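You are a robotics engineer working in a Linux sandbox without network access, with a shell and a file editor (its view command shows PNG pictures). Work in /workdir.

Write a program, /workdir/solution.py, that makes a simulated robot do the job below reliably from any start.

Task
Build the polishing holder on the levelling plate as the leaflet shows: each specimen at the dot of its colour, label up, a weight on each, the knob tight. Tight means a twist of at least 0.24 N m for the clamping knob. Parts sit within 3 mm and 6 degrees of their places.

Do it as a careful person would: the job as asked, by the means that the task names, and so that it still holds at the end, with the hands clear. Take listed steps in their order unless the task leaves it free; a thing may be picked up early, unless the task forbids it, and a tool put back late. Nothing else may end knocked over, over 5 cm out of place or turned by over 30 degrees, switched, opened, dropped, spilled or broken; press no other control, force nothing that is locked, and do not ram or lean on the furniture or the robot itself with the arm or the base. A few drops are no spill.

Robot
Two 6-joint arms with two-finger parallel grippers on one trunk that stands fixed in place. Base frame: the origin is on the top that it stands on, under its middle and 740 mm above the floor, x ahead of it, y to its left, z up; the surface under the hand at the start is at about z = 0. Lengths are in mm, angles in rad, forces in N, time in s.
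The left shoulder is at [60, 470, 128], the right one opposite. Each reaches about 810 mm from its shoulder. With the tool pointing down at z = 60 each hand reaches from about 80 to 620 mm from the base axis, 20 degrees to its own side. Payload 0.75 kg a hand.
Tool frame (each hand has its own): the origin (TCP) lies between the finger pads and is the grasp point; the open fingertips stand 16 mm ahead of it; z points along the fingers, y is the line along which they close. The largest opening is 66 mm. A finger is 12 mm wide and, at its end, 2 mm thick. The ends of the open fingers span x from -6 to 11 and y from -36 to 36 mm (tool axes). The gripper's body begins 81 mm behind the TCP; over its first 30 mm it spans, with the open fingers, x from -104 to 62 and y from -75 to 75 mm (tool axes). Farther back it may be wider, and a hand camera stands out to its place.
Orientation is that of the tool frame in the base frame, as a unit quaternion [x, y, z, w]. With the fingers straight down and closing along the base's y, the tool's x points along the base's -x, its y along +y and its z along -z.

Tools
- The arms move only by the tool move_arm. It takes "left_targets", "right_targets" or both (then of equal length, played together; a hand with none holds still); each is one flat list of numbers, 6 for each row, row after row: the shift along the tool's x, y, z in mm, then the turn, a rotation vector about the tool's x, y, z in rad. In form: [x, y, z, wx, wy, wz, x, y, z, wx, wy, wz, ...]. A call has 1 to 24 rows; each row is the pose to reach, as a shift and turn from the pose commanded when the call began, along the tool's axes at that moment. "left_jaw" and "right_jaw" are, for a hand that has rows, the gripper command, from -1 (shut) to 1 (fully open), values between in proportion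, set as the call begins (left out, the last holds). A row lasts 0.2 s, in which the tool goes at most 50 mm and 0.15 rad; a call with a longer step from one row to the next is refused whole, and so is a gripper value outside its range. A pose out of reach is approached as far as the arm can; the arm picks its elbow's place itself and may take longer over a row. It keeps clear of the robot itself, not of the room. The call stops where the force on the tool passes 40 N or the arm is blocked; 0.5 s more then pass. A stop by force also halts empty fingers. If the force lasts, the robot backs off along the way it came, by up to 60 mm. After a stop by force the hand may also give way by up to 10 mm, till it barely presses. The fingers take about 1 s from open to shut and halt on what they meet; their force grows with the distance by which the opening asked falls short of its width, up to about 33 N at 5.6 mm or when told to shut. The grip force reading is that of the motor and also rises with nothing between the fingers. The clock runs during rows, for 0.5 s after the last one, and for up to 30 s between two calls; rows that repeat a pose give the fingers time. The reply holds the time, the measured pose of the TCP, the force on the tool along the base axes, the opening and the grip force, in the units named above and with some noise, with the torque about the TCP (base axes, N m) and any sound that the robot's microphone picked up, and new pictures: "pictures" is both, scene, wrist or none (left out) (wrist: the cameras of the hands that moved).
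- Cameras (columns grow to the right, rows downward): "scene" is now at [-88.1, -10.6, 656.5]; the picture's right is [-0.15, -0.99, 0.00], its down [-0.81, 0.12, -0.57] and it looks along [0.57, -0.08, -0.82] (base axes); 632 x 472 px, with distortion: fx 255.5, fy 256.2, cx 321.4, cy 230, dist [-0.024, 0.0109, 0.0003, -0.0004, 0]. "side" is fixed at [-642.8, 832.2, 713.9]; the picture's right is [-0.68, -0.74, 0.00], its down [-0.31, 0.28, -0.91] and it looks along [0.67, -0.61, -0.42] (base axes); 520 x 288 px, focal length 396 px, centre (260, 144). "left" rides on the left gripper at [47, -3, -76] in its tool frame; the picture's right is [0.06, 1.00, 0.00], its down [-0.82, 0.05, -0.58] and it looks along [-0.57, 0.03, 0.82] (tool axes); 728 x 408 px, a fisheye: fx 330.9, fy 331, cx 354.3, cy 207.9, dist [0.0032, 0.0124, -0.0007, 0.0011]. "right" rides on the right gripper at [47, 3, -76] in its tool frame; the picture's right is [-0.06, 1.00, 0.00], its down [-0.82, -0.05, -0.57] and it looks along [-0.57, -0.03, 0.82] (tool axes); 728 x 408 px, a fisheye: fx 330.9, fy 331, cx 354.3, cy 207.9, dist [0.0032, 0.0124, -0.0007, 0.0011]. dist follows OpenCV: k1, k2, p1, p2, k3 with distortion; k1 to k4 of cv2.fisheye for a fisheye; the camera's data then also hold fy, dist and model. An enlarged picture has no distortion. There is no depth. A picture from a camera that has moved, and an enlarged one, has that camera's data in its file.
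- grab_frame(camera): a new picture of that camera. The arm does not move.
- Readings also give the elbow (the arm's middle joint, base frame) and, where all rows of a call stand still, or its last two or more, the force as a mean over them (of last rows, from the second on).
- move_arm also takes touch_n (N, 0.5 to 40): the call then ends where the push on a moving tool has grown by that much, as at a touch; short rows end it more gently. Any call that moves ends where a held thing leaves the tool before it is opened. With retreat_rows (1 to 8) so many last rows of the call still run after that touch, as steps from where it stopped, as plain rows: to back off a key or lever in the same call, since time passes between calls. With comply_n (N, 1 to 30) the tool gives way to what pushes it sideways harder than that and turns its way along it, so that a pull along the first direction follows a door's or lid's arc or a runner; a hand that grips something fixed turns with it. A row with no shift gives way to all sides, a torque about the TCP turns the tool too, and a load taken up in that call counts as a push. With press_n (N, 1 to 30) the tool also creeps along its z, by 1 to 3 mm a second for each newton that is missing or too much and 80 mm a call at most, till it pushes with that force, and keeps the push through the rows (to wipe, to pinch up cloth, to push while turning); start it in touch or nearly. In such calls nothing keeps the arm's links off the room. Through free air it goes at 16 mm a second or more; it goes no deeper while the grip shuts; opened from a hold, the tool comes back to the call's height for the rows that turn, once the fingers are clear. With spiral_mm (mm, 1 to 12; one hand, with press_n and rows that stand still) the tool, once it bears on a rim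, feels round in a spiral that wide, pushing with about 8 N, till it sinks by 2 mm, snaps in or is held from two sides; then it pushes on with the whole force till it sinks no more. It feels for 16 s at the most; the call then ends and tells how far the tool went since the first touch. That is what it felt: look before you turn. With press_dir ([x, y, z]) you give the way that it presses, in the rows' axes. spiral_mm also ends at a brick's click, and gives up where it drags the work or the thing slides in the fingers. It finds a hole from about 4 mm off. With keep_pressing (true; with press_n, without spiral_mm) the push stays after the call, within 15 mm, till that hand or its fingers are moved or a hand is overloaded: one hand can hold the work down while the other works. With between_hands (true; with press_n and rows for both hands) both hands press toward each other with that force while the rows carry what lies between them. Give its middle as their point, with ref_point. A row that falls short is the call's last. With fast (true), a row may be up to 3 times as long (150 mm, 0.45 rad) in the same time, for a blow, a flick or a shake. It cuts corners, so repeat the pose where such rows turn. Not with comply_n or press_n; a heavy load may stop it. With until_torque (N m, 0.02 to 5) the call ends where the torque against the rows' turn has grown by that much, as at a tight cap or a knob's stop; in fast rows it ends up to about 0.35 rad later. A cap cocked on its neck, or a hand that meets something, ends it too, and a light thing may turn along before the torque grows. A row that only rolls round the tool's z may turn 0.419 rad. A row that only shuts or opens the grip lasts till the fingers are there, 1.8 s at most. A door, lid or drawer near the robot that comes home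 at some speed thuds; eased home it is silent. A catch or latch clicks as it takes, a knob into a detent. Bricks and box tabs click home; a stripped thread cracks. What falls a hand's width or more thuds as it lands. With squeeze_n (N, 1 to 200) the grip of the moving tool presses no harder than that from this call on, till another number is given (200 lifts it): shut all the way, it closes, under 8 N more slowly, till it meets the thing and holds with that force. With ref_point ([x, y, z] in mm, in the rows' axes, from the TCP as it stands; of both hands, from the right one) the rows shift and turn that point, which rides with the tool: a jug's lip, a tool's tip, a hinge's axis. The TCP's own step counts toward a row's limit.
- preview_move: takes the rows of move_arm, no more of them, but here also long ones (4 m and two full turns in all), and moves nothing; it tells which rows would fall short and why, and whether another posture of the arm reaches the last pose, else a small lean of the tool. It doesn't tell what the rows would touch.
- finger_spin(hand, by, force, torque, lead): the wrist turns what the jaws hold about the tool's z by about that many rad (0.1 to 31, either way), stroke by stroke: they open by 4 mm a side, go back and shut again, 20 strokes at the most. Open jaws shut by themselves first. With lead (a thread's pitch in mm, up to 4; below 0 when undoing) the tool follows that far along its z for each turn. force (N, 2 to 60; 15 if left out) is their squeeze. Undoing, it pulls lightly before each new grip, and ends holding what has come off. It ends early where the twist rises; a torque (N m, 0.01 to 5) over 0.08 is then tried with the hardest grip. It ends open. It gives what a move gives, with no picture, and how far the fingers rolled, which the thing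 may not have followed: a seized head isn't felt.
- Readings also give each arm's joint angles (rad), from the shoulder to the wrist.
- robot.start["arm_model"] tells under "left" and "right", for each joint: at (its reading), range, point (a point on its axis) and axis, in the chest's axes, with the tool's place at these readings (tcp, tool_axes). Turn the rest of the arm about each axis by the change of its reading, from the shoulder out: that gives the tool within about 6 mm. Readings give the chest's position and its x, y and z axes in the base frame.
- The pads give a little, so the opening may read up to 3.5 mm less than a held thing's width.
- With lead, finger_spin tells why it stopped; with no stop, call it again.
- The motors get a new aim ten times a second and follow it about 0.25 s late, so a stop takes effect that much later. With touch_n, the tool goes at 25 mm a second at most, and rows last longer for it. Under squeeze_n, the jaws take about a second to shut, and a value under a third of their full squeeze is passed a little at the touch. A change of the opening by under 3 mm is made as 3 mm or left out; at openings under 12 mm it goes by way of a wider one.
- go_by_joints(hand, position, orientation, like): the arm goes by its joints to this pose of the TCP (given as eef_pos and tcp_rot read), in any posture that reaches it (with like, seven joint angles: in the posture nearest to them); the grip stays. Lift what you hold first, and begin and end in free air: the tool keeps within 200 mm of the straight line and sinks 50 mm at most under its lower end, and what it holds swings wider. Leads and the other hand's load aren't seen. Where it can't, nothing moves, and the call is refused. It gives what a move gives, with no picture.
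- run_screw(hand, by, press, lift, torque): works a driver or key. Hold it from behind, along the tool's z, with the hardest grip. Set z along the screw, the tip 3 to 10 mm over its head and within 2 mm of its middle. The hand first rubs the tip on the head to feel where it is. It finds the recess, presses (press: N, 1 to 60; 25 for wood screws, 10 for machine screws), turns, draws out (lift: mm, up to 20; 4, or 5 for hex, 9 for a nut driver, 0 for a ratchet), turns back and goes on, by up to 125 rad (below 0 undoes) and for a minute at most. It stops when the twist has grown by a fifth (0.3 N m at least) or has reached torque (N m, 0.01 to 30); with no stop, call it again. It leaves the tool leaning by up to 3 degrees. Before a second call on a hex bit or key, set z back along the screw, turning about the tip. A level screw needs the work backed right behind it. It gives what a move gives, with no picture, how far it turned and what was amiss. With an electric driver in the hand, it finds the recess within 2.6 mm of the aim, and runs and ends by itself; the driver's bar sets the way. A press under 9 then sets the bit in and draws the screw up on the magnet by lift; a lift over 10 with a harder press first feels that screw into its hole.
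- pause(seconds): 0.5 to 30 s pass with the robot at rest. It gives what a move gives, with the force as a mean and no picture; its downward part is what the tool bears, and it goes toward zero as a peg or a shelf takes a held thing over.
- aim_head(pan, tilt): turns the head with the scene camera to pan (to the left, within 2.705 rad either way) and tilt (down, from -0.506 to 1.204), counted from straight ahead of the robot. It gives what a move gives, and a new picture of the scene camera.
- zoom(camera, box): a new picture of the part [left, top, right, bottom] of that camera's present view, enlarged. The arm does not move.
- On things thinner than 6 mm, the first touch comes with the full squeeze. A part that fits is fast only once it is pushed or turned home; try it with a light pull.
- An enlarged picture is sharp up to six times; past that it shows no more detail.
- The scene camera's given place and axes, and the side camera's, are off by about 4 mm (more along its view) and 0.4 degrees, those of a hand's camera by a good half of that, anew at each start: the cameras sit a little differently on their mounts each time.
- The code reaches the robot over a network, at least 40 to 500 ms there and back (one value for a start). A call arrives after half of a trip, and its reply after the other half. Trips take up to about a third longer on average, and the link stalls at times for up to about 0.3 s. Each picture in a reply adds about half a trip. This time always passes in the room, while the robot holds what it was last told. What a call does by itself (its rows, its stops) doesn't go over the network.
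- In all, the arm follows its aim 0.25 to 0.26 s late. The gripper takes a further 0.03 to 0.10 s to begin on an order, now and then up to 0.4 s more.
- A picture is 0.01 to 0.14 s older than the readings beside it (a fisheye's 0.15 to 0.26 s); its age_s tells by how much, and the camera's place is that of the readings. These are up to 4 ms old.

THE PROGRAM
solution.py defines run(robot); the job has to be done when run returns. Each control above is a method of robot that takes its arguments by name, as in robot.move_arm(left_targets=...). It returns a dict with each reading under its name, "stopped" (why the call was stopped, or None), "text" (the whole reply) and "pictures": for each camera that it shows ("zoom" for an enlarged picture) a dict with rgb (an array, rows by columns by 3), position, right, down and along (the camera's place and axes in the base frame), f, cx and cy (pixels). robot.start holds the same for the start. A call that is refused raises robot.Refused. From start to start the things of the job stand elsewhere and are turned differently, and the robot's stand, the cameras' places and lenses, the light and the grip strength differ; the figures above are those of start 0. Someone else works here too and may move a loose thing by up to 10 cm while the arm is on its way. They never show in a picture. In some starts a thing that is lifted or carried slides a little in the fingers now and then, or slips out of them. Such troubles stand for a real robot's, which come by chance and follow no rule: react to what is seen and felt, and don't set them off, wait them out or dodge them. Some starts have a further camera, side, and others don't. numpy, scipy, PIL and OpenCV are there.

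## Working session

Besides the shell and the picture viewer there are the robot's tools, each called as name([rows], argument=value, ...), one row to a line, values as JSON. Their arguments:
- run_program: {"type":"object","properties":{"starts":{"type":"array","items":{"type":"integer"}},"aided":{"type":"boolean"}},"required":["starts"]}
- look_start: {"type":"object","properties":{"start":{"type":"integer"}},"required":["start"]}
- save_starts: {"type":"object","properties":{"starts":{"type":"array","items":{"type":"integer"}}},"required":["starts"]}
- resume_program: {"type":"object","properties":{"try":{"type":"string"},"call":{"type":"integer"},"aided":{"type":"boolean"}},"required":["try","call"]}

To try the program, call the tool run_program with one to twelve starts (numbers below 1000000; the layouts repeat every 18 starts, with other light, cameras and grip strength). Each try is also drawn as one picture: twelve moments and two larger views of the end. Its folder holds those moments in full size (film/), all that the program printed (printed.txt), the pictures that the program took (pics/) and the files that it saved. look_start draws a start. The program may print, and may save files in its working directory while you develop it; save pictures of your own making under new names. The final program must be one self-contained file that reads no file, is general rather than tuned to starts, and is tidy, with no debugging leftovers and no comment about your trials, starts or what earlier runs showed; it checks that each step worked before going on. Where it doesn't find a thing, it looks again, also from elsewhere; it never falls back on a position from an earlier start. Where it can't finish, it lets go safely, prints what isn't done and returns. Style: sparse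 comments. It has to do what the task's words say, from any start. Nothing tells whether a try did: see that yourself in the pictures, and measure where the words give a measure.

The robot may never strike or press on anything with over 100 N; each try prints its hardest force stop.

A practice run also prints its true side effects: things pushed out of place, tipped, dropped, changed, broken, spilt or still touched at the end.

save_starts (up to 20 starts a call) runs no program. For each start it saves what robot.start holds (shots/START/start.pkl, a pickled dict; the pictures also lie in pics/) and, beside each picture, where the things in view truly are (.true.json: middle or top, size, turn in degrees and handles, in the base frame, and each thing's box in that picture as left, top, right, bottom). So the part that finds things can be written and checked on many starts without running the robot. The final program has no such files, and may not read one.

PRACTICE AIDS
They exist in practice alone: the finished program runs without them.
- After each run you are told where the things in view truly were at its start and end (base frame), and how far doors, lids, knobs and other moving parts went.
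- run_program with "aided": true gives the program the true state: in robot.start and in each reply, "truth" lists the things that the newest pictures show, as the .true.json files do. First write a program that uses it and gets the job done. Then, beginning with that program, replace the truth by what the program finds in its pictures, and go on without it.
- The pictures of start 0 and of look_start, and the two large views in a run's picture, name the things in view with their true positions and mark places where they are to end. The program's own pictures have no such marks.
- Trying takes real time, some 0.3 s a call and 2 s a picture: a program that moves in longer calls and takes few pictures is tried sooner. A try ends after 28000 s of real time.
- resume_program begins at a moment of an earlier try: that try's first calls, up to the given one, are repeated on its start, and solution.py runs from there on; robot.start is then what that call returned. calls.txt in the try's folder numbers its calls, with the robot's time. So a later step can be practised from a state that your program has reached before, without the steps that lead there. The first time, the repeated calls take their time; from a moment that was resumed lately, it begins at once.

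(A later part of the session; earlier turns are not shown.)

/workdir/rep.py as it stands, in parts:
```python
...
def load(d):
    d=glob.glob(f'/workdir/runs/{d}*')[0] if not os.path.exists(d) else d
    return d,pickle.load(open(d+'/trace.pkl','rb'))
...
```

```bash
cd /workdir && cat src/g_hand.py
```

```text
# ---------------------------------------------------------------- head and hands

STROKE = 2.6
TIGHT = 0.33


def box_around(point, half):
    return np.asarray(point) + Block(*2 * np.array(half)).skin


def eased(path, effort):
    """Resamples a path, one step for each unit of effort, with a gentle start and end."""
    along = np.r_[0, np.cumsum(np.asarray(effort) + 1e-6)]
    count = int(along[-1] + 2.5)
    speed = np.minimum(np.minimum(np.arange(count) + 0.7, count - np.arange(count) - 0.5), 2.5)
    marks = along[-1] * np.cumsum(speed) / speed.sum()
    return np.array([np.interp(marks, along, column) for column in np.transpose(path)]).T


class Head:
    """The scene camera; fix sets its mount right."""

    def __init__(self, link):
        self.link, self.fix, self.gain = link, np.eye(4), 1.0
        self.angles = self.picture = None

    def aim(self, pan, down):
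        if self.angles != (pan, down):
            self.picture = self.link.call("aim_head", pan=pan, tilt=down)["pictures"]["scene"]
            self.angles = pan, down

    def look(self, points):
        """An enlarged view of the points, without what the arms hide."""
        whole = View(self.picture, camera_pose(self.picture) @ self.fix)
        pixels, size = whole.project(points), np.array([whole.width, whole.height])
        corner = np.clip(pixels.min(0), 0, size - 40)
        box = [int(v) for v in (*corner, *np.clip(pixels.max(0), corner + 39, size))]
        picture = self.link.call("zoom", camera="scene", box=box)["pictures"]["zoom"]
        view = View(picture, camera_pose(picture) @ self.fix, self.gain)
        for arm in self.link.arms:
            gripper = Gripper(arm.width)
            view.cover(apply(arm.pose, gripper.points), np.maximum(gripper.margins, 6))
            view.cover(arm.chain.links(arm.read)[4:], [35] * 12)
            if arm.part and arm.pose[2, 3] > 250:
                view.cover([(arm.pose @ arm.hold)[:3, 3]], [arm.part.kind.shape.size + 8])
        return view


class Hand(Arm):
    """An arm with its gripper and camera. hold is the pose of the held part in the tool frame."""

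    def __init__(self, link, side, bench, head):
        super().__init__(link, side)
        self.bench, self.head, self.gain = bench, head, 1.0
        self.part = self.grip = self.hold = self.taken_from = None
        self.spread, self.idling = OPENING, [0.06]
        self.home = frame(DOWN, self.chain.shoulder + (240, 0, 170))

    def has_lost_part(self):
        return self.part is not None and self.width < self.grip.width - 8

    def play(self, rows, **options):
        done = super().play(rows, **options)
        if self.has_lost_part():
            raise Failed(f"the {self.part.kind.name} has slipped from the fingers")
        return done

    def jaw(self, opening):
        self.spread = opening or self.spread
        return {self.side + "_jaw": float(np.clip(2 * opening / OPENING - 1, -1, 1))}

    def set_opening(self, opening):
        self.send([self.command], **self.jaw(opening))

    def glide(self, *poses, pace=18.0, **options):
        """Goes along straight lines, at so many millimetres a row."""
        path, effort = [self.read], []
        for start, end in zip((self.pose,) + poses, poses):
            step = difference(end, start)
            path += [self.joints(advanced(start, step * k / 6)) for k in range(1, 7)]
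            effort += [max(norm(step[:3]) / pace, norm(step[3:]) / 0.1) / 6] * 6
        self.follow(eased(path, effort), **options)

    def settle(self, tool):
        """Goes to a pose for a grip, and corrects till it is there."""
        for _ in range(4):
            if (abs(local_to(tool, self.pose[:3, 3])) < (1.8, 1.2, 1.6)).all():
                break
            self.glide(tool, pace=9)

    def raised(self, pose, height):
        """Joint angles above a pose, drawn in as far as the arm's reach demands."""
        pose = shifted(pose, UP * max(height - pose[2, 3], 0))
        inward = unit((self.chain.shoulder - pose[:3, 3]) * (1, 1, 0))
        options = [self.joints(shifted(pose, inward * step)) for step in range(0, 200, 10)]
        q = next((q for q in options if q[2] - self.chain.bend > 0.4), options[-1])
        return np.clip(q, *(self.chain.limits + (0.05, -0.05)).T)

    def room_along(self, tools):
        """By how much a path passes things, less a margin that shrinks toward its ends."""
        gripper = Gripper(max(self.width, 44))
        points, margins = gripper.points, gripper.margins
        if self.part:
            points = np.vstack([points, apply(self.hold, self.part.kind.shape.skin)])
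            margins = np.pad(margins, (0, len(points) - len(margins)))
        obstacles = self.bench.obstacles(self.part)
        room = np.array([(gaps(apply(tool, points), obstacles) - margins).min() for tool in tools])
        spots = np.array([tool[:3, 3] for tool in tools])
        ends = [room[end] + 0.25 * norm(spots - spots[end], axis=1) for end in (0, -1)]
        return (room - np.minimum(np.minimum(*ends) - 4, 28)).min()

    def travel(self, pose, **options):
        """Goes by the joints to a pose, rising as far as it takes to pass over things."""
        with suppress(Failed):
            self.restate()
        best = None
        for height in (0, 130, 160, 200, 250, 310):
            corners = self.read, self.raised(self.pose, height), self.raised(pose, height), self.joints(pose)
            path = np.vstack([np.linspace(a, b, 8) for a, b in zip(corners, corners[1:])])
            tools = [self.pose_at(q) for q in path]
            room = self.room_along(tools) if self.bench.mat else 0.0
            if best is None or room > best[0] + 2:
                best = room, path, tools
            if room >= 0:
                break
        room, path, tools = best
        trace("travel", self.side, room, height)
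        steps = [difference(b, a) for a, b in zip(tools, tools[1:])]
        self.follow(eased(path, [max(norm(s[:3]) / 36, norm(s[3:]) / 0.125) for s in steps]), **options)

    def park(self):
        if norm(difference(self.pose, self.home)[:3]) > 45:
            self.travel(self.home)

    def vantage(self, point, distance, roll=0.0):
        """A pose from which the camera looks at a point, or None if there is none."""
        x, y, _ = point - self.chain.shoulder
        for lean in (0.15, 0.35, 0.0, 0.55, -0.2, -0.45):
            tool = frame(about_z(np.arctan2(y, x)) @ about_y(-lean) @ DOWN @ about_z(roll))
            tool = shifted(tool, point - apply(tool @ self.mount, UP * distance))
            if (self.chain.room(self.joints(tool)) > 0.25 and norm((tool[:3, 3] - self.chain.shoulder)[:2]) > 150
                    and Planner.crowding(OPENING, tool, self.bench.obstacles()) == 0):
                return tool
        return None

    def snap(self):
        picture = self.link.call("zoom", camera=self.side, box=[150, 0, 558, 408])["pictures"]["zoom"]
        return View(picture, self.pose @ self.mount, self.gain, 0.6)

    def look(self, view=None):
        """The camera's view, without the fingers."""
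        view = view or self.snap()
        view.place(self.pose @ self.mount)
        for finger in Gripper(self.width).fingers:
            view.blank(view.free, apply(self.pose, finger))
        return view

    def calibrate(self):
        """Learns where the camera sits from the fingertips, and where the hand is from the plate."""
        shifts, plate = [], self.bench.plate
        nominal = self.mount
        for roll, opening, distance in ((0.0, 30, 250), (0.9, 50, 230), (-0.9, 40, 220), (0.0, 34, 200)):
            pose = self.vantage(plate[:3, 3], distance, roll)
            if pose is None:
                continue
            self.travel(pose, **self.jaw(opening))
            view = self.snap()
            fit = locate(view, Gripper(self.width), self.pose, 5, (4, 0.002, 0.002))
            if fit.support > 0.5:
                shifts.append((inv(fit.pose) @ view.pose - nominal)[:3, 3])
                self.mount = shifted(nominal, np.mean(shifts, 0))
            view = self.look(view)
            fit = locate(view, PLATE, plate, 45, (25, 0.15, 0.15), spins=(-0.1, -0.05, 0, 0.05, 0.1))
            if fit.support > 0.45:
                self.correct(plate @ inv(fit.pose) @ self.pose)
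                self.gain = mat_gain(view, fit.pose)
        if not shifts or np.isscalar(self.gain):
            raise Failed(f"the {self.side} camera does not find its fingers and the plate")

    def find(self, part):
        """Takes a close look at a part and at what is around it."""
        bench, view, kind = self.bench, self.look(), part.kind
        fits = [bench.identify(view, kind, apply(part.pose, kind.shape.bulk))]
        if fits[0].support < 0.55:
            fits.append(locate(view, kind.shape, part.pose, 20, (12, 0.15, 0.3), bench.fixed(), kind.colour,
                               ONE_SIXTH if kind.wide else (0.0,)))
            fits += [fit for seen, fit in bench.detect(view, kind.colour)
                     if seen is kind and bench.vacant(fit.pose, part)]
        fit = max(fits, key=lambda fit: fit.support)
        if fit.support < 0.35:
            bench.mirages.append(part.pose)
            raise Failed(f"the {kind.name} is not where it was")
        gap = bench.gap_under(kind.shape, fit.pose)
        gap *= 0.7 * (abs(gap) < 9)
        self.error[8] -= gap
        view.place(self.pose @ self.mount)
        shift = fit.pose[:3, 3] - UP * gap - part.pose[:3, 3]
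        part.pose = shifted(fit.pose, -UP * gap)
        for other in bench.loose():
            if other is not part and other.pose is not None and norm((other.pose - part.pose)[:3, 3]) < 110:
                shape, guess = other.kind.shape, shifted(other.pose, shift * (norm(shift) < 8))
                fit = locate(view, shape, guess, 8, (4, 0.05, 0.1), bench.racks, other.kind.colour)
                if fit.support > 0.5 and view.share(apply(fit.pose, shape.skin)) > 0.7:
                    other.pose = fit.pose

    def take(self, part, pose, grip):
        """Grips the part, which lies at that pose, and lifts it."""
        kind, bench = part.kind, self.bench
        self.glide(backed(pose @ grip.pose, 24))
        others = bench.racks + bench.things(part)
        fit = locate(self.look(), kind.shape, pose, 8, (5, 0.05, 0.05), others, kind.colour)
        if fit.support < SEEN:
            raise Failed(f"the {kind.name} has moved")
        part.pose, tool = fit.pose, fit.pose @ grip.pose
        loose, snug = (Planner.crowding(grip.width + spare, tool, bench.obstacles(part)) for spare in (LOOSE, SNUG))
        if loose > snug + 1:
            self.set_opening(grip.width + SNUG)
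        self.glide(backed(tool, 16), backed(tool, 1), pace=6)
        self.settle(tool)
        trace("take", kind.name, tool, self.pose)
        self.hold = inv(self.pose) @ part.pose
        self.set_opening(0)
        if not -6 < self.width - grip.width < 2.5:
            raise Failed(f"the fingers missed the {kind.name}")
        self.part, self.grip, self.taken_from = part, grip, part.pose
        self.drag.forget()
        self.glide(shifted(tool, UP * 48), pace=9)

    def measure_hold(self, view):
        kind, pose = self.part.kind, self.pose @ self.hold
        fit = locate(view, kind.shape, pose, 5, (3, 0.1, 0.1))
        if fit.support < 0.5:
            pivots = [self.pose @ frame(about_y(angle), UP * 10) @ frame(None, UP * -10) @ self.hold
                      for angle in np.linspace(-0.6, 0.6, 9)]
            guesses = [shifted(pivot, UP * -drop) for pivot in pivots for drop in (0, 4, 8)]
            wider = match(view, kind.shape, guesses, 10, (5, 0.15, 0.15))
            fit = wider if wider.support > fit.support + 0.05 else fit
        if fit.support < SEEN:
            raise Failed(f"the {kind.name} is not seen in the fingers")
        self.hold = inv(self.pose) @ fit.pose

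    def sight(self):
        """Measures where the hand and what it holds are, against the top of the stack."""
        view, held = self.look(), []
        if self.part:
            self.measure_hold(view)
            held = [(self.part.kind.shape, self.pose @ self.hold)]
        if self.part and self.part.kind.wide:
            shape, pose = held[0]
            fit = locate(self.head.look(box_around(pose[:3, 3], (100, 100, 15))), shape, pose, 14, (8, 0.04, 0.04))
            true_pose = fit.pose @ inv(self.hold)
        else:
            marks, others = self.bench.landmarks()
            pose = marks[0][1]
            fit = locate(view, Group(marks), pose, 14, (8, 0.04, 0.04), others + held, spins=(-0.04, 0, 0.04))
            true_pose = pose @ inv(fit.pose) @ self.pose
        if fit.support < SEEN:
            raise Failed("the holder is not where it was")
        trace("sight", difference(true_pose, self.pose), fit.support, self.hold)
        self.correct(true_pose)
        view.place(self.pose @ self.mount)
        return view

    def tool_for(self, goal, height):
        return shifted(goal, UP * height) @ inv(self.hold)

    def miss(self, goal):
        """How far the foot of the held part is from its place at the goal."""
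        foot = UP * self.part.kind.shape.solids[:, 3].min()
        return apply(self.pose @ self.hold, foot) - apply(goal, foot)

    def line_up(self, goal):
        """Brings the held part to just above what it goes into."""
        kind = self.part.kind
        height = kind.entry + 6
        over = max(self.miss(goal)[2], height)
        self.glide(self.tool_for(goal, over), self.tool_for(goal, height), pace=9)
        self.sight()
        tool = self.tool_for(goal, 0)
        if (self.chain.room(self.joints(tool)) < 0
                or Planner.crowding(kind.width + SNUG, tool, self.bench.obstacles(self.part)) == np.inf):
            raise Failed(f"the {kind.name} has slid too far in the fingers")
        for _ in range(7):
            askew = norm(difference(self.pose @ self.hold, goal)[3:])
            if norm(self.miss(goal)[:2]) < 0.55 and askew < 0.015:
                break
            self.follow([self.joints(self.tool_for(goal, height))])
        trace("lined", self.miss(goal), askew)

    def lower(self, goal, entry):
        """Lowers the held part to its goal, slowly past the entry; false if it stays up on something."""
        aim, lag = entry + 1, 0.0
        while aim > -2 and lag < 5.5:
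            slow = lag > 2.5 or aim > entry - 9
            aim = max(aim - (4 if slow else 16), -2)
            self.glide(self.tool_for(goal, aim), pace=1 if slow else 4, free=False)
            lag = self.miss(goal)[2] - aim
            trace("lower", aim, self.miss(goal))
        return self.miss(goal)[2] < 3

    def let_go(self, rise):
        """Opens the fingers a little and draws them straight up."""
        self.set_opening(self.grip.width + SNUG)
        self.part = None
        self.drag.forget()
        self.glide(shifted(self.pose, UP * rise), pace=10)

    def set_down(self, pose):
        part = self.part
        self.travel(self.tool_for(pose, 40))
        with suppress(Failed):
            self.measure_hold(self.look())
        self.glide(self.tool_for(pose, 12), pace=9)
        self.lower(shifted(pose, UP * -2), 0)
        part.pose = levelled(pose) if not part.kind.wide else pose
        self.let_go(45)

    def build_in(self, goal):
        part, kind = self.part, self.part.kind
        self.travel(self.tool_for(goal, kind.hover))
        self.sight()
        for offset in ((0, 0, 0), (0, 0, 0), *around(1.3, SIXTHS[[0, 3, 1, 4, 2, 5]])):
            self.line_up(shifted(goal, offset))
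            if self.lower(shifted(goal, offset), kind.entry):
                break
        else:
            raise Failed(f"the {kind.name} does not go in")
        self.let_go(max(kind.hover, 45))
        part.pose = goal

    def stroke(self):
        """Turns the gripped knob as far as the wrist goes; true once it is tight."""
        for _ in range(6):
            if self.rolled > STROKE - 0.1 or self.roll(STROKE - self.rolled, 0.12, until_torque=0.12):
                self.idling.append(self.twist)
                return False
            for _ in range(9):
                self.roll(0.04)
                trace("twist", self.twist, np.median(self.idling), self.rolled)
                if self.twist > np.median(self.idling) + TIGHT:
                    return True
        raise Failed("the clamping knob turns unevenly")

    def tighten(self):
        """Runs the knob down stroke by stroke, and looks at its height after each."""
        bench, knob, held = self.bench, self.bench.knob, side_grip(CLAMPING_KNOB).pose
        opening, tight = CLAMPING_KNOB.width + LOOSE, False

        def tool():
            place = bench.place_of(knob)
            return spun(place, heading(self.pose @ inv(held)) - heading(place)) @ held

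        self.travel(backed(tool(), 30), **self.jaw(opening))
        for _ in range(12):
            if not tight:
                self.roll(-STROKE - self.rolled)
            place = bench.place_of(knob)
            fit = locate(self.sight(), KNOB, place, 6, (4, 0.05, 0.05), bench.things(knob))
            *off, height = local_to(bench.plate, fit.pose[:3, 3])
            trace("knob", np.r_[off, height - KNOB_HOME], fit.support, self.twist)
            if fit.support < SEEN or norm(off) > 3.5:
                raise Failed("the clamping knob is not on its stud")
            knob.seat = frame(None, UP * max(height, KNOB_HOME))
            if tight:
                break
            self.settle(tool())
            self.set_opening(0)
            tight = self.stroke()
            self.set_opening(opening)
        self.glide(shifted(self.pose, UP * 45), pace=10)
        if not tight or height > KNOB_HOME + 2.5:
            raise Failed("the clamping knob does not come down tight")
        bench.tight, knob.seat = True, frame(None, UP * KNOB_HOME)
```

```bash
cd /workdir && cat src/h_job.py src/z_trace.py build.py rep.py
```

```text
# ---------------------------------------------------------------- the job

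class Job:
    def __init__(self, robot):
        self.link, self.bench = Link(robot), Bench()
        self.head = Head(self.link)
        self.hands = [Hand(self.link, side, self.bench, self.head) for side in ("left", "right")]
        self.ready, self.last_part = False, None

    def park(self, but=None):
        for hand in self.hands:
            if hand is not but:
                hand.park()

    def nearest_first(self, pose):
        return sorted(self.hands, key=lambda hand: norm(hand.chain.shoulder - pose[:3, 3]))

    def find_plate(self):
        """Returns a close view of the plate, its fit in that, and where that puts it on the mat."""
        self.park()
        for angles in ((0.0, 1.1), (0.25, 0.95), (-0.25, 0.95), (0.0, 1.1)):
            self.head.aim(*angles)
            view = self.head.look(box_around((300, 0, 0), (300, 520, 0)))
            guesses = [frame(None, (x, 0, PLATE_HEIGHT)) for x in range(120, 480, 20)]
            fits = [match(view, PLATE, [guess], 350, (10, 0.02, 1)) for guess in guesses]
            fits = [fit for fit in fits if abs(fit.pose[2, 3] - PLATE_HEIGHT) < 25]
            for fit in sorted(fits, key=lambda fit: -fit.support)[:4]:
                near = self.head.look(box_around(fit.pose[:3, 3], (125, 125, 10)))
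                fit = locate(near, PLATE, fit.pose, 20, (15, 0.05, 0.2), spins=ONE_SIXTH)
                if fit.support > 0.4:
                    middle = near.on_level(near.project(fit.pose[:3, 3]), PLATE_HEIGHT)
                    return near, fit, frame(about_z(heading(fit.pose)), middle)
        raise Failed("the levelling plate is not seen")

    def get_bearings(self):
        """The plate lies level on the mat; that sets the scene camera right, and then the arms."""
        bench, head = self.bench, self.head
        near, fit, bench.plate = self.find_plate()
        head.fix = head.fix @ inv(near.pose) @ bench.plate @ inv(fit.pose) @ near.pose
        head.gain = near.gain = mat_gain(near, fit.pose)
        near.place(bench.plate @ inv(fit.pose) @ near.pose)
        bench.read_dots(near)
        view = head.look(box_around(bench.plate[:3, 3] + (90, 0, 0), (270, 440, 20)))
        bench.find_fixtures(view)
        bench.find_racks(view, head.look)
        self.survey()
        for hand in self.hands[::-1]:
            self.park(but=hand)
            hand.calibrate()
        self.ready = True

    def survey(self):
        """Looks over the table for the loose parts, and farther out if any is missing."""
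        bench, sightings = self.bench, []
        self.park()
        near = [(x, y) for x in (135, 395) for y in (-310, -20, 270)]
        far = [(x, y) for x in (60, 330, 600) for y in (-500, 480)] + [(600, -170), (600, 160)]
        for spots in (near, far):
            for x, y in spots:
                sightings += bench.detect(self.head.look(box_around((x, y, 25), (165, 200, 25))))
            bench.take_stock(sightings)
            if all(part.pose is not None for part in bench.loose()):
                break
        trace("survey", [(part.kind.name, part.pose) for part in bench.loose()])
        return sightings

    def search(self, part):
        """Looks for a missing part again, then with the hands' cameras."""
        sightings = self.survey()
        for hand, side in zip(self.hands, (1, -1)):
            for x, y in [(x, y) for y in (0, 170, 340, 510) for x in (120, 290, 460)]:
                pose = hand.vantage(np.array([x, side * y, 0.0]), 300)
                if part.pose is None and pose is not None:
                    self.park(but=hand)
                    hand.travel(pose, **hand.jaw(OPENING))
                    sightings += self.bench.detect(hand.look())
                    self.bench.take_stock(sightings)
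        if part.pose is None:
            raise Failed(f"the {part.kind.name} is not seen")

    def inspect(self, part):
        """Looks at a part from farther off, and from another side after each failure with it."""
        roll = (0.0, 1.2, -1.2)[count_near(part.pose, self.bench.failures) % 3]
        for hand in self.nearest_first(part.pose):
            pose = hand.vantage(part.pose[:3, 3], 170 + part.kind.shape.radius, roll)
            if pose is not None:
                self.park(but=hand)
                hand.travel(pose, **hand.jaw(OPENING))
                return hand.find(part)

    def move(self, part):
        """Takes the part to its seat, or to a place from which it can get there."""
        planner = Planner(self.bench, part, self.hands, usual_grips(part.kind), awkward_grips(part.kind))
        looked = []
        for _ in range(4):
            (hand, grip), pose, goal, final = planner.choose()
            start = backed(pose @ grip.pose, APPROACH)
            step = difference(start, hand.pose)
            if hand in looked and norm(step[:3]) < 45 and norm(step[3:]) < 0.45 and hand.spread == grip.width + LOOSE:
                break
            self.park(but=hand)
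            hand.travel(start, **hand.jaw(grip.width + LOOSE))
            if len(looked) >= 2 and hand in looked:
                break
            hand.find(part)
            looked.append(hand)
        part.tried.append(pose @ grip.pose)
        hand.take(part, pose, grip)
        if final:
            hand.build_in(goal)
            self.check(hand, part, goal)
        else:
            hand.set_down(goal)
        part.tried.pop()

    def tighten(self):
        """Has the knob tightened by the hand that reaches it best."""
        hand = self.nearest_first(self.bench.plate)[0]
        self.park(but=hand)
        hand.tighten()

    def view_holder(self):
        self.park()
        return self.head.look(box_around(self.bench.plate[:3, 3] + 35 * UP, (100, 100, 35)))

    def view_holder_closely(self):
        for hand in self.nearest_first(self.bench.plate):
            pose = hand.vantage(self.bench.plate[:3, 3] + 30 * UP, 210)
            if pose is not None:
                self.park(but=hand)
                hand.travel(pose, **hand.jaw(OPENING))
                return hand.sight()
        raise Failed("the holder is out of reach")

    def check(self, hand, part, goal):
        """Looks whether the part sits in its place, if need be with both cameras."""
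        bench, kind = self.bench, part.kind
        pose = None if kind.wide else bench.sits(hand.sight(), part, goal)
        if pose is None:
            pose = bench.sits(self.view_holder(), part, goal)
        if pose is None:
            raise Failed(f"the {kind.name} does not sit right")
        bench.seat(part, goal, pose)

    def audit(self):
        """Looks whether the uncovered parts still sit; those that don't count as loose again."""
        bench = self.bench
        amiss = bench.exposed()
        for look in (self.view_holder, self.view_holder_closely):
            if amiss:
                view = look()
                amiss = [part for part in amiss if bench.sits(view, part, bench.place_of(part)) is None]
        for part in amiss:
            part.seat = part.pose = None
        return not amiss

    def put_down(self, hand):
        """Sets what the hand holds on a free place, or else back where it was."""
        planner = Planner(self.bench, hand.part, [hand], [hand.grip])
        options = [option for pose in planner.free_places(upright=True)
                   for option in planner.table([pose], "stop").values()]
        hand.set_down(min(options, key=lambda option: option[0], default=(0, hand.taken_from))[1])

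    def draw_back(self):
        """Raises the hands; one that has lost its part opens first."""
        for hand in self.hands:
            if hand.has_lost_part():
                hand.part = None
            if not hand.part and hand.width < hand.spread - 3:
                hand.set_opening(hand.spread)
            if hand.pose[2, 3] < 170:
                hand.glide(shifted(hand.pose, UP * min(190 - hand.pose[2, 3], 70)), pace=10)

    def recover(self):
        """Frees the hands and looks at everything anew."""
        bench, part = self.bench, self.last_part
        self.draw_back()
        if not self.ready:
            return
        with suppress(Failed):
            pose = self.find_plate()[2]
            askew = wrap(heading(pose) - heading(bench.plate), np.pi / 3)
            trace("plate", (pose - bench.plate)[:3, 3], askew)
            if norm((pose - bench.plate)[:3, 3]) > 2.5 or abs(askew) > 0.03:
                bench.plate = frame(about_z(heading(bench.plate) + askew), pose[:3, 3])
        if bench.knob.seat is not None and not bench.tight:
            self.audit()
        elif part is not None and part.seat is None and all(hand.part is None for hand in self.hands):
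            view, part.pose = self.view_holder(), None
            for goal in bench.seats(part.kind):
                seen = bench.sits(view, part, goal)
                if seen is not None:
                    bench.seat(part, goal, seen)
                    break
        self.survey()
        for hand in self.hands:
            if hand.part:
                self.put_down(hand)

    def next_part(self):
        """The next part by the leaflet; of its like, first what lies on the holder or has fallen over."""
        bench = self.bench
        loose = bench.loose()
        alike = [part for part in loose if part.kind.shape is loose[0].kind.shape]

        def urgency(part):
            if part.pose is None:
                return 2, 0, 0
            return (bench.on_holder(part), -count_near(part.pose, bench.failures),
                    part.kind is LOAD_WEIGHT and round(tilt(part.pose)))

        return max(alike, key=urgency)

    def step(self):
        """Does what comes next; true when nothing is left."""
        bench = self.bench
        if not self.ready:
            self.get_bearings()
        elif bench.knob.seat is not None and not bench.tight:
            self.tighten()
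        else:
            part = self.last_part = self.next_part() if bench.loose() else None
            if part is not None and part.pose is None:
                self.search(part)
            covering = part is not None and part.kind in (SPACER_RING, GUIDE_DISC) and not bench.on_holder(part)
            if (part is None or covering) and not self.audit():
                raise Failed("a part has left its place")
            if part is None:
                return True
            bench.failures.append(part.pose)
            if count_near(part.pose, bench.failures) > 1:
                self.inspect(part)
            self.move(part)
            bench.failures.pop()
        return False

    def finish(self):
        """Lets go, takes the hands away and tells what is left."""
        for hand in self.hands:
            with suppress(*TROUBLES):
                self.draw_back()
                if hand.part:
                    self.put_down(hand)
        for hand in self.hands:
            with suppress(*TROUBLES):
                hand.park()
        left = [f"{part.kind.name} not in place" for part in self.bench.loose()]
        left += ["knob not tight"] * (not self.bench.tight)
        print("Not done: " + ", ".join(left) if left else "The holder is built.")

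    def run(self):
        troubles = 0
        for _ in range(80):
            try:
                if troubles:
                    self.recover()
                if self.step():
                    break
                troubles = 0
            except TROUBLES as trouble:
                print(f"Trouble: {trouble}")
                trace("trouble", repr(trouble), traceback.format_exc())
                troubles += 1
                if troubles == 8:
                    break
        self.finish()


def run(robot):
    Job(robot).run()


import pickle, traceback, time, io, copy
TRACE = []
STATES = {}
COUNT = [0]
NAMES = {id(globals()[n]): n for n in "PLATE DISC GUIDE SPECIMEN RING KNOB WEIGHT RACK".split()}
def trace(*items):
    if items[0] == "call":
        COUNT[0] += 1
        r = items[3]
        a = {k: (v if not k.endswith("targets") else len(v) // 6) for k, v in items[2].items()}
        items = items[:2] + (a, {k: v for k, v in r.items() if k != "pictures"})
    TRACE.append((COUNT[0],) + items)
_match, _init = match, View.__init__
def match(view, shape, guesses, reach, slack, others=(), colour=None):
    fit = _match(view, shape, guesses, reach, slack, others, colour)
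    import sys
    f = sys._getframe(1)
    while f.f_code.co_name in ("locate", "attempt", "<listcomp>"): f = f.f_back
    trace("fit", f.f_code.co_name, view.number, view.pose, NAMES.get(id(shape.members[0][0] if isinstance(shape, Group) else shape)) or 2 * shape.sides[1][0][1], fit.pose.copy(), fit.support,
          [(NAMES[id(s)], p) for s, p in others if id(s) in NAMES])
    return fit
def _numbered(self, *a, **k):
    self.number = COUNT[0]
    _init(self, *a, **k)
View.__init__ = _numbered
def _shared():
    d = {n: v for n, v in globals().items() if isinstance(v, (type, Kind, Shape, Block)) and not n.startswith("_")}
    d.update({k.name: k for k in SPECIMENS})
    return d
def dump_state(job):
    ids = {id(v): n for n, v in _shared().items()}
    ids[id(job.link.robot)] = "robot"
    if job.head.picture: ids[id(job.head.picture["rgb"])] = "rgb"
    out = io.BytesIO()
    p = pickle.Pickler(out); p.persistent_id = lambda o: ids.get(id(o)); p.dump(job)
    STATES[COUNT[0]] = out.getvalue()
def load_state(data, robot):
    d = dict(_shared(), robot=robot, rgb=np.zeros((472, 632, 3), np.uint8))
    u = pickle.Unpickler(io.BytesIO(data)); u.persistent_load = d.get
    return u.load()
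def _saving(name):
    plain = getattr(Job, name)
    def method(self):
        dump_state(self); trace("state", name)
        return plain(self)
    setattr(Job, name, method)
_saving("step"); _saving("recover")
RESUME = None
def run(robot):
    try:
        if RESUME:
            COUNT[0] = RESUME[0]
            job = load_state(RESUME[1], robot)
            if RESUME[2] == "recover": job.recover()
        else:
            job = Job(robot)
        job.run()
    except BaseException:
        print(traceback.format_exc()[-900:])
    pickle.dump(TRACE, open("trace.pkl", "wb"))
    pickle.dump(STATES, open("states.pkl", "wb"))
import glob,sys,re
parts=[open(f).read() for f in sorted(glob.glob('/workdir/src/[a-y]_*.py'))]
src=''.join(parts)
if len(sys.argv)>1 and sys.argv[1]=='final':
    src=re.sub(r'^\s*trace\(.*\n','',src,flags=re.M).rstrip()+'\n'
else:
    src+=open('/workdir/src/z_trace.py').read()
    for f in sys.argv[1:]: src+=open(f).read()
open('/workdir/solution.py','w').write(src)
# rep.py RUN [kinds...] : compact log of a try
from dev import *
def load(d):
    d=glob.glob(f'/workdir/runs/{d}*')[0] if not os.path.exists(d) else d
    return d,pickle.load(open(d+'/trace.pkl','rb'))
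def zooms(d,T):
    files=sorted(glob.glob(d+'/pics/*_zoom.png'),key=lambda f:int(os.path.basename(f).split('_')[0]))
    calls=[t[0] for t in T if t[1]=='call' and t[2]=='zoom']
    return dict(zip(calls[::-1],files[::-1]))
def f6(e): return f'{np.round(e[:3],1)}{np.round(np.degrees(e[3:]),1)}'.replace('  ',' ')
def line(t):
    n,k,*a=t
    if k=='plan': return f'PLAN {a[0]} {a[1]} lean {a[2]} cost {a[3]:.1f}/{a[4]:.1f} final {a[5][2]}'
    if k=='take': return f'take {np.round(local_to(a[1],a[2][:3,3]),1)}'
    if k=='sight': return f'sight {f6(a[0])} s{a[1]:.2f}'+(f' hold {np.round(a[2][:3,3],1)} ax {np.round(a[2][:3,2],3)}' if a[2] is not None else '')
    if k=='lined': return f'lined {np.round(a[0],1)} {np.degrees(a[1]):.1f}'
    if k=='lower': return f'lower {a[0]:.0f} {np.round(a[1],1)}'
    if k=='check': return f'CHECK {a[0]} {np.round(a[1],1)} s{a[2]:.2f}'
    if k=='trouble': return 'TROUBLE '+a[0]
    if k=='knob': return f'knob {np.round(a[0],1)} s{a[1]:.2f} tw {a[2]:.2f}'
    if k=='twist': return f'twist {a[0]:.2f} idle {a[1]:.2f} at {a[2]:.2f}'
    if k=='travel': return f'travel {a[0]} room {a[1]:.0f} h{a[2]}'
    if k=='follow': return f'follow {f6(difference(a[2],a[1]))}'
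    if k=='fit': return f'fit {a[0]} #{a[1]} {a[3]} {a[4][:3,3].round(1)} t{np.degrees(tilt(a[4])):.1f} s{a[5]:.2f}'
    if k=='survey': return 'survey '+' '.join(f'{m[:3]}{None if p is None else np.r_[p[:2,3],np.degrees(tilt(p))].round().astype(int).tolist()}' for m,p in a[0])
    if k=='call': return f"call {a[0]} {a[1]} {a[2].get('stopped') or ''}"
    return f'{k} {a}'
if __name__=='__main__':
    d,T=load(sys.argv[1]); args=sys.argv[2:]; rng=[int(a) for a in args if a.isdigit()]+[0,99999][sum(a.isdigit() for a in args):]
    kinds=[a for a in args if not a.isdigit()] or 'plan take sight lined lower check trouble knob twist plate'.split()
    for t in T:
        if rng[0]<=t[0]<=rng[1] and (t[1] in kinds or 'all' in kinds or t[1]=='fit' and '@'+t[2] in kinds): print(t[0],line(t))
```

```bash
cd /workdir && ls runs | tail -20; ls runs/023_start48*; cat runs/023_start48*/printed.txt | tail -40; export OMP_NUM_THREADS=1; python3 rep.py 023_start48 plan knob twist trouble lower lined | tail -120
```

```text
020_start5
020_start7
020_start8
021_start3
022_start3
022_start42
022_start46
022_start47
022_start48
022_start49
022_start51
022_start8
023_start36
023_start37
023_start45
023_start48
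023_start50
023_start52
023_start53
023_start64
calls.txt
film
film.png
pics
printed.txt
solution.py
states.pkl
trace.pkl
The holder is built.
102 lower -1 [-0.5 -0.3 -0.5]
103 lower -2 [ 0.3  0.4 -0.6]
106 PLAN yellow specimen right lean 12/0.0 cost 0.5/0.2 final True
108 PLAN yellow specimen right lean 12/0.0 cost 0.4/0.1 final True
123 lined [ 0.2  0.3 16.1] 0.2
124 lower 7 [-0.7 -0.4  7.1]
125 lower 3 [-0.3 -0.3  4. ]
126 lower -1 [-0.7 -0.5 -0.8]
127 lower -2 [-0.6 -0.3 -0.7]
130 PLAN red specimen right lean 12/0.0 cost 0.6/0.3 final True
132 PLAN red specimen right lean 12/0.0 cost 0.5/0.1 final True
134 PLAN red specimen right lean 12/0.0 cost 0.5/0.1 final True
145 lined [-0.  -0.  12.2] 0.3
146 lower 7 [-0.  -0.2  7.7]
147 lower 3 [0.2 0.  4.2]
148 lower -1 [-0.  -0.2  1. ]
149 lower -2 [0.3 0.2 0.9]
152 PLAN blue specimen right lean 12/0.0 cost 0.7/0.4 final True
154 PLAN blue specimen right lean 12/0.0 cost 0.5/0.3 final True
164 lined [-0.2 -0.5 13.8] 0.2
165 lower 7 [-0.1 -0.7  7.1]
166 lower 3 [-0.3 -0.   2.1]
167 lower -1 [-0.3  0.3 -0.4]
168 lower -2 [-0.2  0.3 -0.4]
171 PLAN white specimen right lean 0/0.0 cost 0.1/0.1 final True
173 PLAN white specimen right lean 0/0.0 cost 0.0/0.0 final True
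185 lined [ 0.5 -0.1 16.3] 0.1
186 lower 7 [-0.1  0.2  7.1]
187 lower 3 [0.2 0.  3.5]
188 lower -1 [ 0.2  0.1 -0.5]
189 lower -2 [ 0.2  0.2 -0.6]
194 PLAN spacer ring left lean 0/0.0 cost 0.3/0.2 final True
196 PLAN spacer ring left lean 0/0.0 cost 0.3/0.1 final True
209 lined [-0.5 -0.1 38.8] 0.4
210 lower 30 [-0.2 -0.6 31.3]
211 lower 26 [-0.3 -0.7 26.9]
212 lower 22 [-1.   0.3 21.4]
213 lower 6 [-0.4 -0.3  8.8]
214 lower 2 [-0.6 -0.3  3.1]
215 lower -2 [-0.7 -0.5 -0.1]
220 PLAN guide disc left lean 0/0.0 cost 0.2/0.0 final True
222 PLAN guide disc left lean 0/0.0 cost 0.2/0.0 final True
237 lined [ 0.3 -0.4 25.8] 0.1
238 lower 18 [-0.   0.3 16.5]
239 lower 14 [-0.1  0.2 14. ]
240 lower 10 [0.6 0.3 9.5]
241 lower -2 [ 0.3 -0.2 -1.5]
245 PLAN clamping knob left lean 0/0.0 cost 0.1/0.1 final True
247 PLAN clamping knob left lean 0/0.0 cost 0.1/0.0 final True
263 lined [-0.3  0.2 11.6] 0.2
264 lower 2 [-0.1  1.   1.2]
265 lower -2 [-0.1  1.   1.2]
266 lower -2 [-0.1  0.9  1.2]
273 knob [1.2 0.1 8.6] s0.75 tw -0.03
281 knob [0.9 0.2 7.2] s0.80 tw -0.05
287 knob [1.  0.2 6.3] s0.80 tw -0.02
294 knob [1.  0.2 5.2] s0.81 tw -0.02
302 knob [1.  0.2 4.2] s0.79 tw -0.02
308 knob [1.  0.2 3.2] s0.79 tw 0.02
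315 knob [1.1 0.3 2.2] s0.77 tw -0.00
321 knob [1.1 0.2 1.2] s0.80 tw 0.01
325 twist 0.03 idle 0.05 at -0.83
326 twist 0.35 idle 0.05 at -0.83
327 twist 0.28 idle 0.05 at -0.78
328 twist 0.23 idle 0.05 at -0.74
329 twist 0.26 idle 0.05 at -0.69
330 twist 0.06 idle 0.05 at -0.64
331 twist 0.19 idle 0.05 at -0.61
332 twist 0.32 idle 0.05 at -0.58
333 twist 0.38 idle 0.05 at -0.55
335 twist -0.05 idle 0.05 at -0.31
336 twist 0.32 idle 0.05 at -0.31
337 twist 0.59 idle 0.05 at -0.30
339 knob [ 0.1 -0.4  1. ] s0.70 tw -0.00
340 PLAN load weight right lean 90/0.0 cost 13.8/6.2 final False
343 PLAN load weight right lean 90/2.5 cost 15.1/5.0 final False
357 lower -2 [0.5 1.1 2.8]
359 PLAN load weight right lean 44/0.0 cost 2.7/1.5 final True
362 PLAN load weight right lean 44/0.0 cost 2.5/1.2 final True
373 lined [ 0.3  0.3 27.3] 0.2
374 lower 17 [-0.3  0.5 17.7]
375 lower 13 [-0.5  1.  12.7]
376 lower 9 [-0.7  0.8  8.5]
377 lower -2 [-0.3  1.  -0.2]
380 PLAN load weight right lean 0/0.0 cost 0.1/0.1 final True
382 PLAN load weight right lean 0/0.0 cost 0.0/0.0 final True
391 lined [ 0.4  0.3 23.7] 0.5
392 lower 17 [ 0.1  1.1 16.5]
393 lower 13 [ 0.1  1.1 16.2]
394 lower 9 [-0.1  1.2  8.6]
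395 lower -2 [-0.   1.2 -1. ]
398 PLAN load weight right lean 0/0.0 cost 0.1/0.1 final True
400 PLAN load weight right lean 0/0.0 cost 0.0/0.0 final True
414 lined [ 0.2 -0.  25.6] 0.2
415 lower 17 [ 0.   0.1 17.5]
416 lower 13 [ 0.8  1.  14.5]
417 lower 9 [0.9 1.  9.1]
418 lower -2 [ 0.7  0.8 -1.5]
421 PLAN load weight right lean 0/0.0 cost 0.0/0.0 final True
423 PLAN load weight right lean 0/0.0 cost 0.0/0.0 final True
435 lined [ 0.1  0.1 25.3] 0.1
436 lower 17 [ 1.2  0.1 18.4]
437 lower 13 [ 1.6  0.6 14.7]
438 lower 9 [1.7 0.7 8.8]
439 lower -2 [ 1.9  0.6 -0.1]
442 PLAN load weight right lean 12/0.0 cost 0.4/0.1 final True
444 PLAN load weight right lean 12/0.0 cost 0.4/0.1 final True
458 lined [ 0.4  0.1 25.4] 0.2
459 lower 17 [-0.2 -0.8 15.6]
460 lower 13 [-0.3  0.2 14.7]
461 lower 9 [-0.7 -0.1  8.6]
462 lower -2 [-0.7  0.3  0.3]
465 PLAN load weight right lean 12/0.0 cost 0.5/0.2 final True
467 PLAN load weight right lean 12/0.0 cost 0.4/0.1 final True
469 PLAN load weight right lean 12/0.0 cost 0.4/0.1 final True
486 lined [-0.1  0.9 27.2] 0.3
487 lower 17 [-0.3  0.3 18.5]
488 lower 13 [-0.4  0.6 13.2]
489 lower 9 [-1.2 -0.3  6. ]
490 lower -2 [-0.6  0.4  0.5]
```

```bash
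cd /workdir && export OMP_NUM_THREADS=1; for r in 022_start3 022_start42 022_start46 022_start8 023_start36 023_start37 023_start45 023_start50 023_start52 023_start53 023_start64; do echo == $r; python3 rep.py $r knob twist | awk '{$1="";printf "%s |", $0} END {print ""}' | sed 's/idle//g; s/twist/t/g'; done
```

```text
== 022_start3
 knob [ 0.5 -0.3 7.9] s0.83 tw 0.01 | knob [ 0.7 -0.4 6.7] s0.77 tw -0.04 | knob [ 0.6 -0.4 5.6] s0.77 tw 0.01 | knob [ 0.7 -0.4 4.6] s0.80 tw -0.03 | knob [ 0.6 -0.3 3.5] s0.82 tw 0.02 | knob [ 0.6 -0.3 2.5] s0.79 tw -0.05 | knob [ 0.7 -0.4 1.5] s0.77 tw 0.01 | t 0.08  0.06 at 1.72 | t 0.15  0.06 at 1.76 | t 0.19  0.06 at 1.80 | t 0.20  0.06 at 1.84 | t 0.28  0.06 at 1.87 | t 0.30  0.06 at 1.91 | t 0.39  0.06 at 1.94 | knob [-0. 0.1 0.6] s0.80 tw -0.01 |
== 022_start42
 knob [-0.3 -1. 8.7] s0.66 tw 0.01 | knob [-0.3 -0.9 6.9] s0.81 tw -0.02 | knob [-0.3 -1. 6. ] s0.72 tw -0.02 | knob [-0.3 -1. 5. ] s0.74 tw -0.05 | knob [-0.3 -1. 3.9] s0.75 tw -0.03 | knob [-0.4 -1. 2.9] s0.75 tw -0.04 | knob [-0.3 -1. 1.8] s0.75 tw -0.02 | t 0.25  0.06 at 1.68 | t 0.43  0.06 at 1.70 | knob [ 0.8 -0.6 1.1] s0.73 tw 0.00 |
== 022_start46
 knob [0.6 0.2 8.1] s0.84 tw -0.05 | knob [0.7 0.1 6.7] s0.80 tw 0.01 | knob [0.6 0.2 5.7] s0.83 tw -0.05 | knob [0.6 0.2 4.7] s0.80 tw 0.02 | knob [0.6 0.1 3.6] s0.79 tw 0.02 | knob [0.6 0.1 2.6] s0.79 tw 0.00 | knob [0.7 0.1 1.6] s0.82 tw -0.01 | t -0.03  0.06 at 1.78 | t 0.29  0.06 at 1.78 | t 0.36  0.06 at 1.81 | t 0.40  0.06 at 1.85 | knob [-0.2 0.8 0.8] s0.74 tw 0.01 |
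== 022_start8
 knob [-0.1 -0.3 8.3] s0.71 tw -0.02 | knob [-0.2 -0.3 6.9] s0.82 tw 0.00 | knob [-0.1 -0.3 5.9] s0.73 tw 0.01 | knob [-0.2 -0.3 4.9] s0.74 tw -0.06 | knob [-0.1 -0.2 3.6] s0.73 tw -0.02 | knob [-0.2 -0.3 2.8] s0.77 tw 0.02 | knob [-0.2 -0.3 1.7] s0.72 tw 0.02 | t 0.14  0.06 at 1.43 | t 0.31  0.06 at 1.45 | t 0.23  0.06 at 1.49 | t 0.25  0.06 at 1.53 | t 0.18  0.06 at 1.58 | t 0.06  0.06 at 1.63 | t 0.01  0.06 at 1.68 | t 0.17  0.06 at 1.70 | t 0.32  0.06 at 1.72 | t 0.10  0.06 at 1.94 | t 0.39  0.06 at 1.94 | knob [ 0.8 -0. 1. ] s0.72 tw -0.02 |
== 023_start36
 knob [0.7 0.3 8.9] s0.79 tw -0.04 | knob [0.7 0.3 7.1] s0.80 tw 0.00 | knob [0.7 0.4 6.1] s0.75 tw 0.02 | knob [0.7 0.4 5.1] s0.79 tw -0.04 | knob [0.7 0.4 4.1] s0.77 tw -0.06 | knob [0.7 0.3 3. ] s0.75 tw -0.04 | knob [0.7 0.4 2. ] s0.78 tw 0.00 | knob [0.7 0.4 0.9] s0.78 tw -0.03 | t 0.18  0.05 at -1.05 | t 0.43  0.05 at -1.03 | knob [ 0. -0.2 0.6] s0.76 tw -0.04 |
== 023_start37
 knob [ 1. -0.3 8.9] s0.74 tw -0.01 | knob [ 0.9 -0.2 7.3] s0.85 tw -0.07 | knob [ 0.9 -0.2 6.3] s0.83 tw -0.05 | knob [ 0.9 -0.2 5.3] s0.83 tw -0.05 | knob [ 0.9 -0.2 4.2] s0.82 tw -0.08 | knob [ 0.9 -0.2 3.2] s0.84 tw 0.02 | knob [ 0.9 -0.2 2.2] s0.77 tw -0.04 | knob [ 0.9 -0.2 1.2] s0.80 tw -0.04 | t 0.14  0.06 at -1.08 | t 0.27  0.06 at -1.06 | t 0.29  0.06 at -1.02 | t 0.32  0.06 at -0.98 | t 0.37  0.06 at -0.94 | t 0.40  0.06 at -0.90 | knob [ 0.1 -0.7 0.8] s0.74 tw 0.01 |
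== 023_start45
 knob [0.8 0.1 8.6] s0.79 tw -0.01 | knob [1. 0.1 7.5] s0.79 tw -0.04 | knob [1. 0.1 6.4] s0.77 tw -0.00 | knob [1. 0.1 5.4] s0.80 tw 0.02 | knob [0.9 0.1 4.2] s0.77 tw -0.02 | knob [0.9 0.1 3.3] s0.78 tw -0.04 | knob [0.9 0.1 2.2] s0.77 tw -0.01 | knob [1. 0.1 1.2] s0.75 tw 0.00 | t 0.13  0.06 at -0.37 | t 0.26  0.06 at -0.34 | t 0.24  0.06 at -0.30 | t 0.25  0.06 at -0.26 | t 0.12  0.06 at -0.20 | t 0.09  0.06 at -0.16 | t 0.22  0.06 at -0.13 | t 0.34  0.06 at -0.10 | t 0.33  0.06 at -0.07 | t -0.07  0.06 at 0.14 | t 0.29  0.06 at 0.14 | t 0.47  0.06 at 0.15 | knob [-0.3 -0.3 0.7] s0.65 tw 0.03 |
== 023_start50
 knob [0.6 0.4 8.7] s0.78 tw -0.01 | knob [0.5 0.4 7.4] s0.82 tw 0.03 | knob [0.5 0.4 6.4] s0.77 tw -0.01 | knob [0.6 0.4 5.3] s0.81 tw 0.02 | knob [0.6 0.4 4.3] s0.77 tw -0.00 | knob [0.6 0.4 3.3] s0.80 tw -0.01 | knob [0.6 0.4 2.3] s0.75 tw -0.00 | knob [0.6 0.4 1.2] s0.79 tw 0.01 | t 0.17  0.06 at -0.10 | t 0.20  0.06 at -0.08 | t 0.35  0.06 at -0.04 | t 0.36  0.06 at -0.00 | t 0.33  0.06 at 0.04 | t 0.40  0.06 at 0.07 | knob [-0.7 0.1 0.8] s0.70 tw 0.04 |
== 023_start52
 knob [ 0.5 -0.1 8.8] s0.76 tw 0.00 | knob [ 0.6 -0.2 7.3] s0.84 tw -0.01 | knob [ 0.6 -0.2 6.4] s0.81 tw 0.01 | knob [ 0.6 -0.2 5.3] s0.81 tw -0.03 | knob [ 0.6 -0.2 4.3] s0.79 tw -0.02 | knob [ 0.6 -0.2 3.3] s0.80 tw -0.01 | knob [ 0.6 -0.1 2.2] s0.79 tw -0.01 | knob [ 0.5 -0.1 1.1] s0.79 tw -0.01 | t 0.03  0.06 at -1.13 | t 0.13  0.06 at -1.10 | t 0.16  0.06 at -1.06 | t 0.20  0.06 at -1.02 | t 0.20  0.06 at -0.99 | t 0.28  0.06 at -0.95 | t 0.35  0.06 at -0.92 | t 0.38  0.06 at -0.89 | t 0.43  0.06 at -0.85 | knob [-0.2 -0.7 0.8] s0.74 tw 0.01 |
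== 023_start53
 knob [ 0.6 -0.4 8.8] s0.77 tw -0.03 | knob [ 0.7 -0.4 7.3] s0.81 tw -0.02 | knob [ 0.7 -0.4 6.3] s0.81 tw -0.00 | knob [ 0.7 -0.4 5.3] s0.83 tw -0.03 | knob [ 0.7 -0.4 4.3] s0.83 tw -0.00 | knob [ 0.7 -0.4 3.2] s0.81 tw -0.03 | knob [ 0.7 -0.4 2.2] s0.80 tw 0.01 | knob [ 0.6 -0.3 1.1] s0.80 tw -0.05 | t 0.18  0.03 at -1.07 | t 0.22  0.03 at -1.04 | t 0.27  0.03 at -1.00 | t 0.31  0.03 at -0.97 | t 0.39  0.03 at -0.93 | knob [-0.1 -1. 0.8] s0.74 tw -0.02 |
== 023_start64
 knob [0.7 0. 8.7] s0.83 tw -0.02 | knob [0.9 0.3 7.6] s0.83 tw -0.02 | knob [0.8 0.3 6.5] s0.84 tw -0.06 | knob [0.8 0.3 5.4] s0.81 tw -0.02 | knob [0.8 0.3 4.4] s0.83 tw -0.00 | knob [0.8 0.3 3.3] s0.81 tw -0.04 | knob [0.8 0.3 2.3] s0.81 tw 0.02 | knob [0.7 0.4 1.1] s0.77 tw -0.02 | t 0.17  0.06 at 0.01 | t 0.44  0.06 at 0.02 | knob [-0.5 0.1 0.8] s0.78 tw 0.02 |
```

```bash
cd /workdir && export OMP_NUM_THREADS=1; cat > k5.py <<'E'
from rep import *
d,T=load(sys.argv[1]); a,b=map(int,sys.argv[2:4])
for t in T:
    if a<=t[0]<=b and t[1]=='call' and t[2]!='zoom':
        r=t[4]; side='left' if 'left_targets' in t[3] else 'right'
        print(t[0],t[2],{k:v for k,v in t[3].items()},r.get('stopped'),'F',r[side+'_wrist_force'],'T',r[side+'_torque'],'q',r[side+'_joint angles'][-1],'p',r[side+'_eef_pos'],'w',r[side+'_width'])
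E
python3 k5.py 023_start48 318 340
```

```text
318 move_arm {'right_targets': 21, 'until_torque': 0.12} None F [-1.5, -3.7, -0.4] T [0.03, 0.01, 0.09] q 2.59 p [276.1, -15.3, 100.5] w 31.9
319 move_arm {'right_targets': 1, 'right_jaw': 0.33333333333333326} None F [-0.8, -2.8, 0.7] T [0.09, 0.02, 0.04] q 2.594 p [277.0, -15.9, 100.4] w 44.1
320 move_arm {'right_targets': 14} None F [0.5, 0.3, 0.1] T [-0.13, 0.0, 0.01] q -2.59 p [277.2, -16.4, 100.4] w 44.1
322 move_arm {'right_targets': 3} None F [5.7, 12.0, -0.1] T [-0.11, 0.13, -0.02] q -2.588 p [276.0, -17.6, 99.7] w 44.1
323 move_arm {'right_targets': 1, 'right_jaw': -1.0} None F [4.9, 10.4, 0.1] T [-0.34, -0.18, 0.0] q -2.588 p [276.1, -17.8, 100.0] w 33.0
324 move_arm {'right_targets': 24, 'until_torque': 0.12} stopped in row 16 (right hand): the torque grew by the amount asked; the commanded pose is now the measured one F [-1.1, -1.3, -0.2] T [-0.05, 0.15, -0.29] q -0.831 p [276.2, -17.2, 99.9] w 33.0
325 move_arm {'right_targets': 2} None F [-0.4, -2.1, 0.0] T [0.15, -0.03, 0.03] q -0.831 p [276.2, -17.2, 99.9] w 33.0
326 move_arm {'right_targets': 2} None F [4.2, 5.0, 3.9] T [-0.32, 0.14, 0.34] q -0.826 p [276.2, -17.2, 99.9] w 33.0
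327 move_arm {'right_targets': 2} None F [3.3, 5.9, 2.0] T [-0.23, 0.05, 0.27] q -0.78 p [276.1, -16.7, 100.0] w 33.0
328 move_arm {'right_targets': 2} None F [-2.0, -5.3, 0.4] T [0.15, -0.06, 0.23] q -0.737 p [276.3, -17.1, 100.1] w 32.8
329 move_arm {'right_targets': 2} None F [2.6, 4.8, 3.3] T [-0.25, 0.05, 0.25] q -0.695 p [276.2, -16.9, 100.1] w 32.5
330 move_arm {'right_targets': 2} None F [-2.7, -4.8, -0.2] T [0.23, -0.11, 0.07] q -0.641 p [275.9, -17.7, 100.0] w 31.9
331 move_arm {'right_targets': 2} None F [1.2, 1.1, -0.4] T [-0.25, 0.07, 0.18] q -0.609 p [275.9, -17.7, 100.0] w 31.7
332 move_arm {'right_targets': 2} None F [2.2, 2.6, 0.7] T [-0.32, 0.14, 0.31] q -0.578 p [275.8, -17.3, 99.9] w 31.5
333 move_arm {'right_targets': 2} None F [3.0, 2.8, 1.1] T [-0.27, 0.23, 0.37] q -0.545 p [275.9, -17.2, 99.9] w 31.5
334 move_arm {'right_targets': 24, 'until_torque': 0.12} stopped in row 4 (right hand): the torque grew by the amount asked; the commanded pose is now the measured one F [-1.1, -1.0, 0.0] T [0.06, -0.01, -0.41] q -0.304 p [276.2, -17.3, 100.0] w 31.5
335 move_arm {'right_targets': 2} None F [-4.5, -8.3, 0.2] T [0.29, -0.1, -0.04] q -0.307 p [276.2, -17.3, 100.0] w 31.5
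336 move_arm {'right_targets': 2} None F [0.9, 0.3, 0.7] T [-0.17, 0.09, 0.31] q -0.307 p [276.2, -17.3, 100.0] w 31.5
337 move_arm {'right_targets': 2} None F [2.5, 3.5, 2.9] T [-0.24, 0.11, 0.58] q -0.3 p [276.2, -17.3, 100.0] w 31.5
338 move_arm {'right_targets': 1, 'right_jaw': 0.33333333333333326} None F [-1.5, -3.9, -0.2] T [0.18, -0.03, 0.0] q -0.237 p [276.1, -17.3, 100.0] w 44.5
340 move_arm {'right_targets': 8} None F [0.5, 0.1, -5.1] T [0.14, -0.16, 0.04] q -0.29 p [277.1, -16.0, 154.2] w 44.5
```

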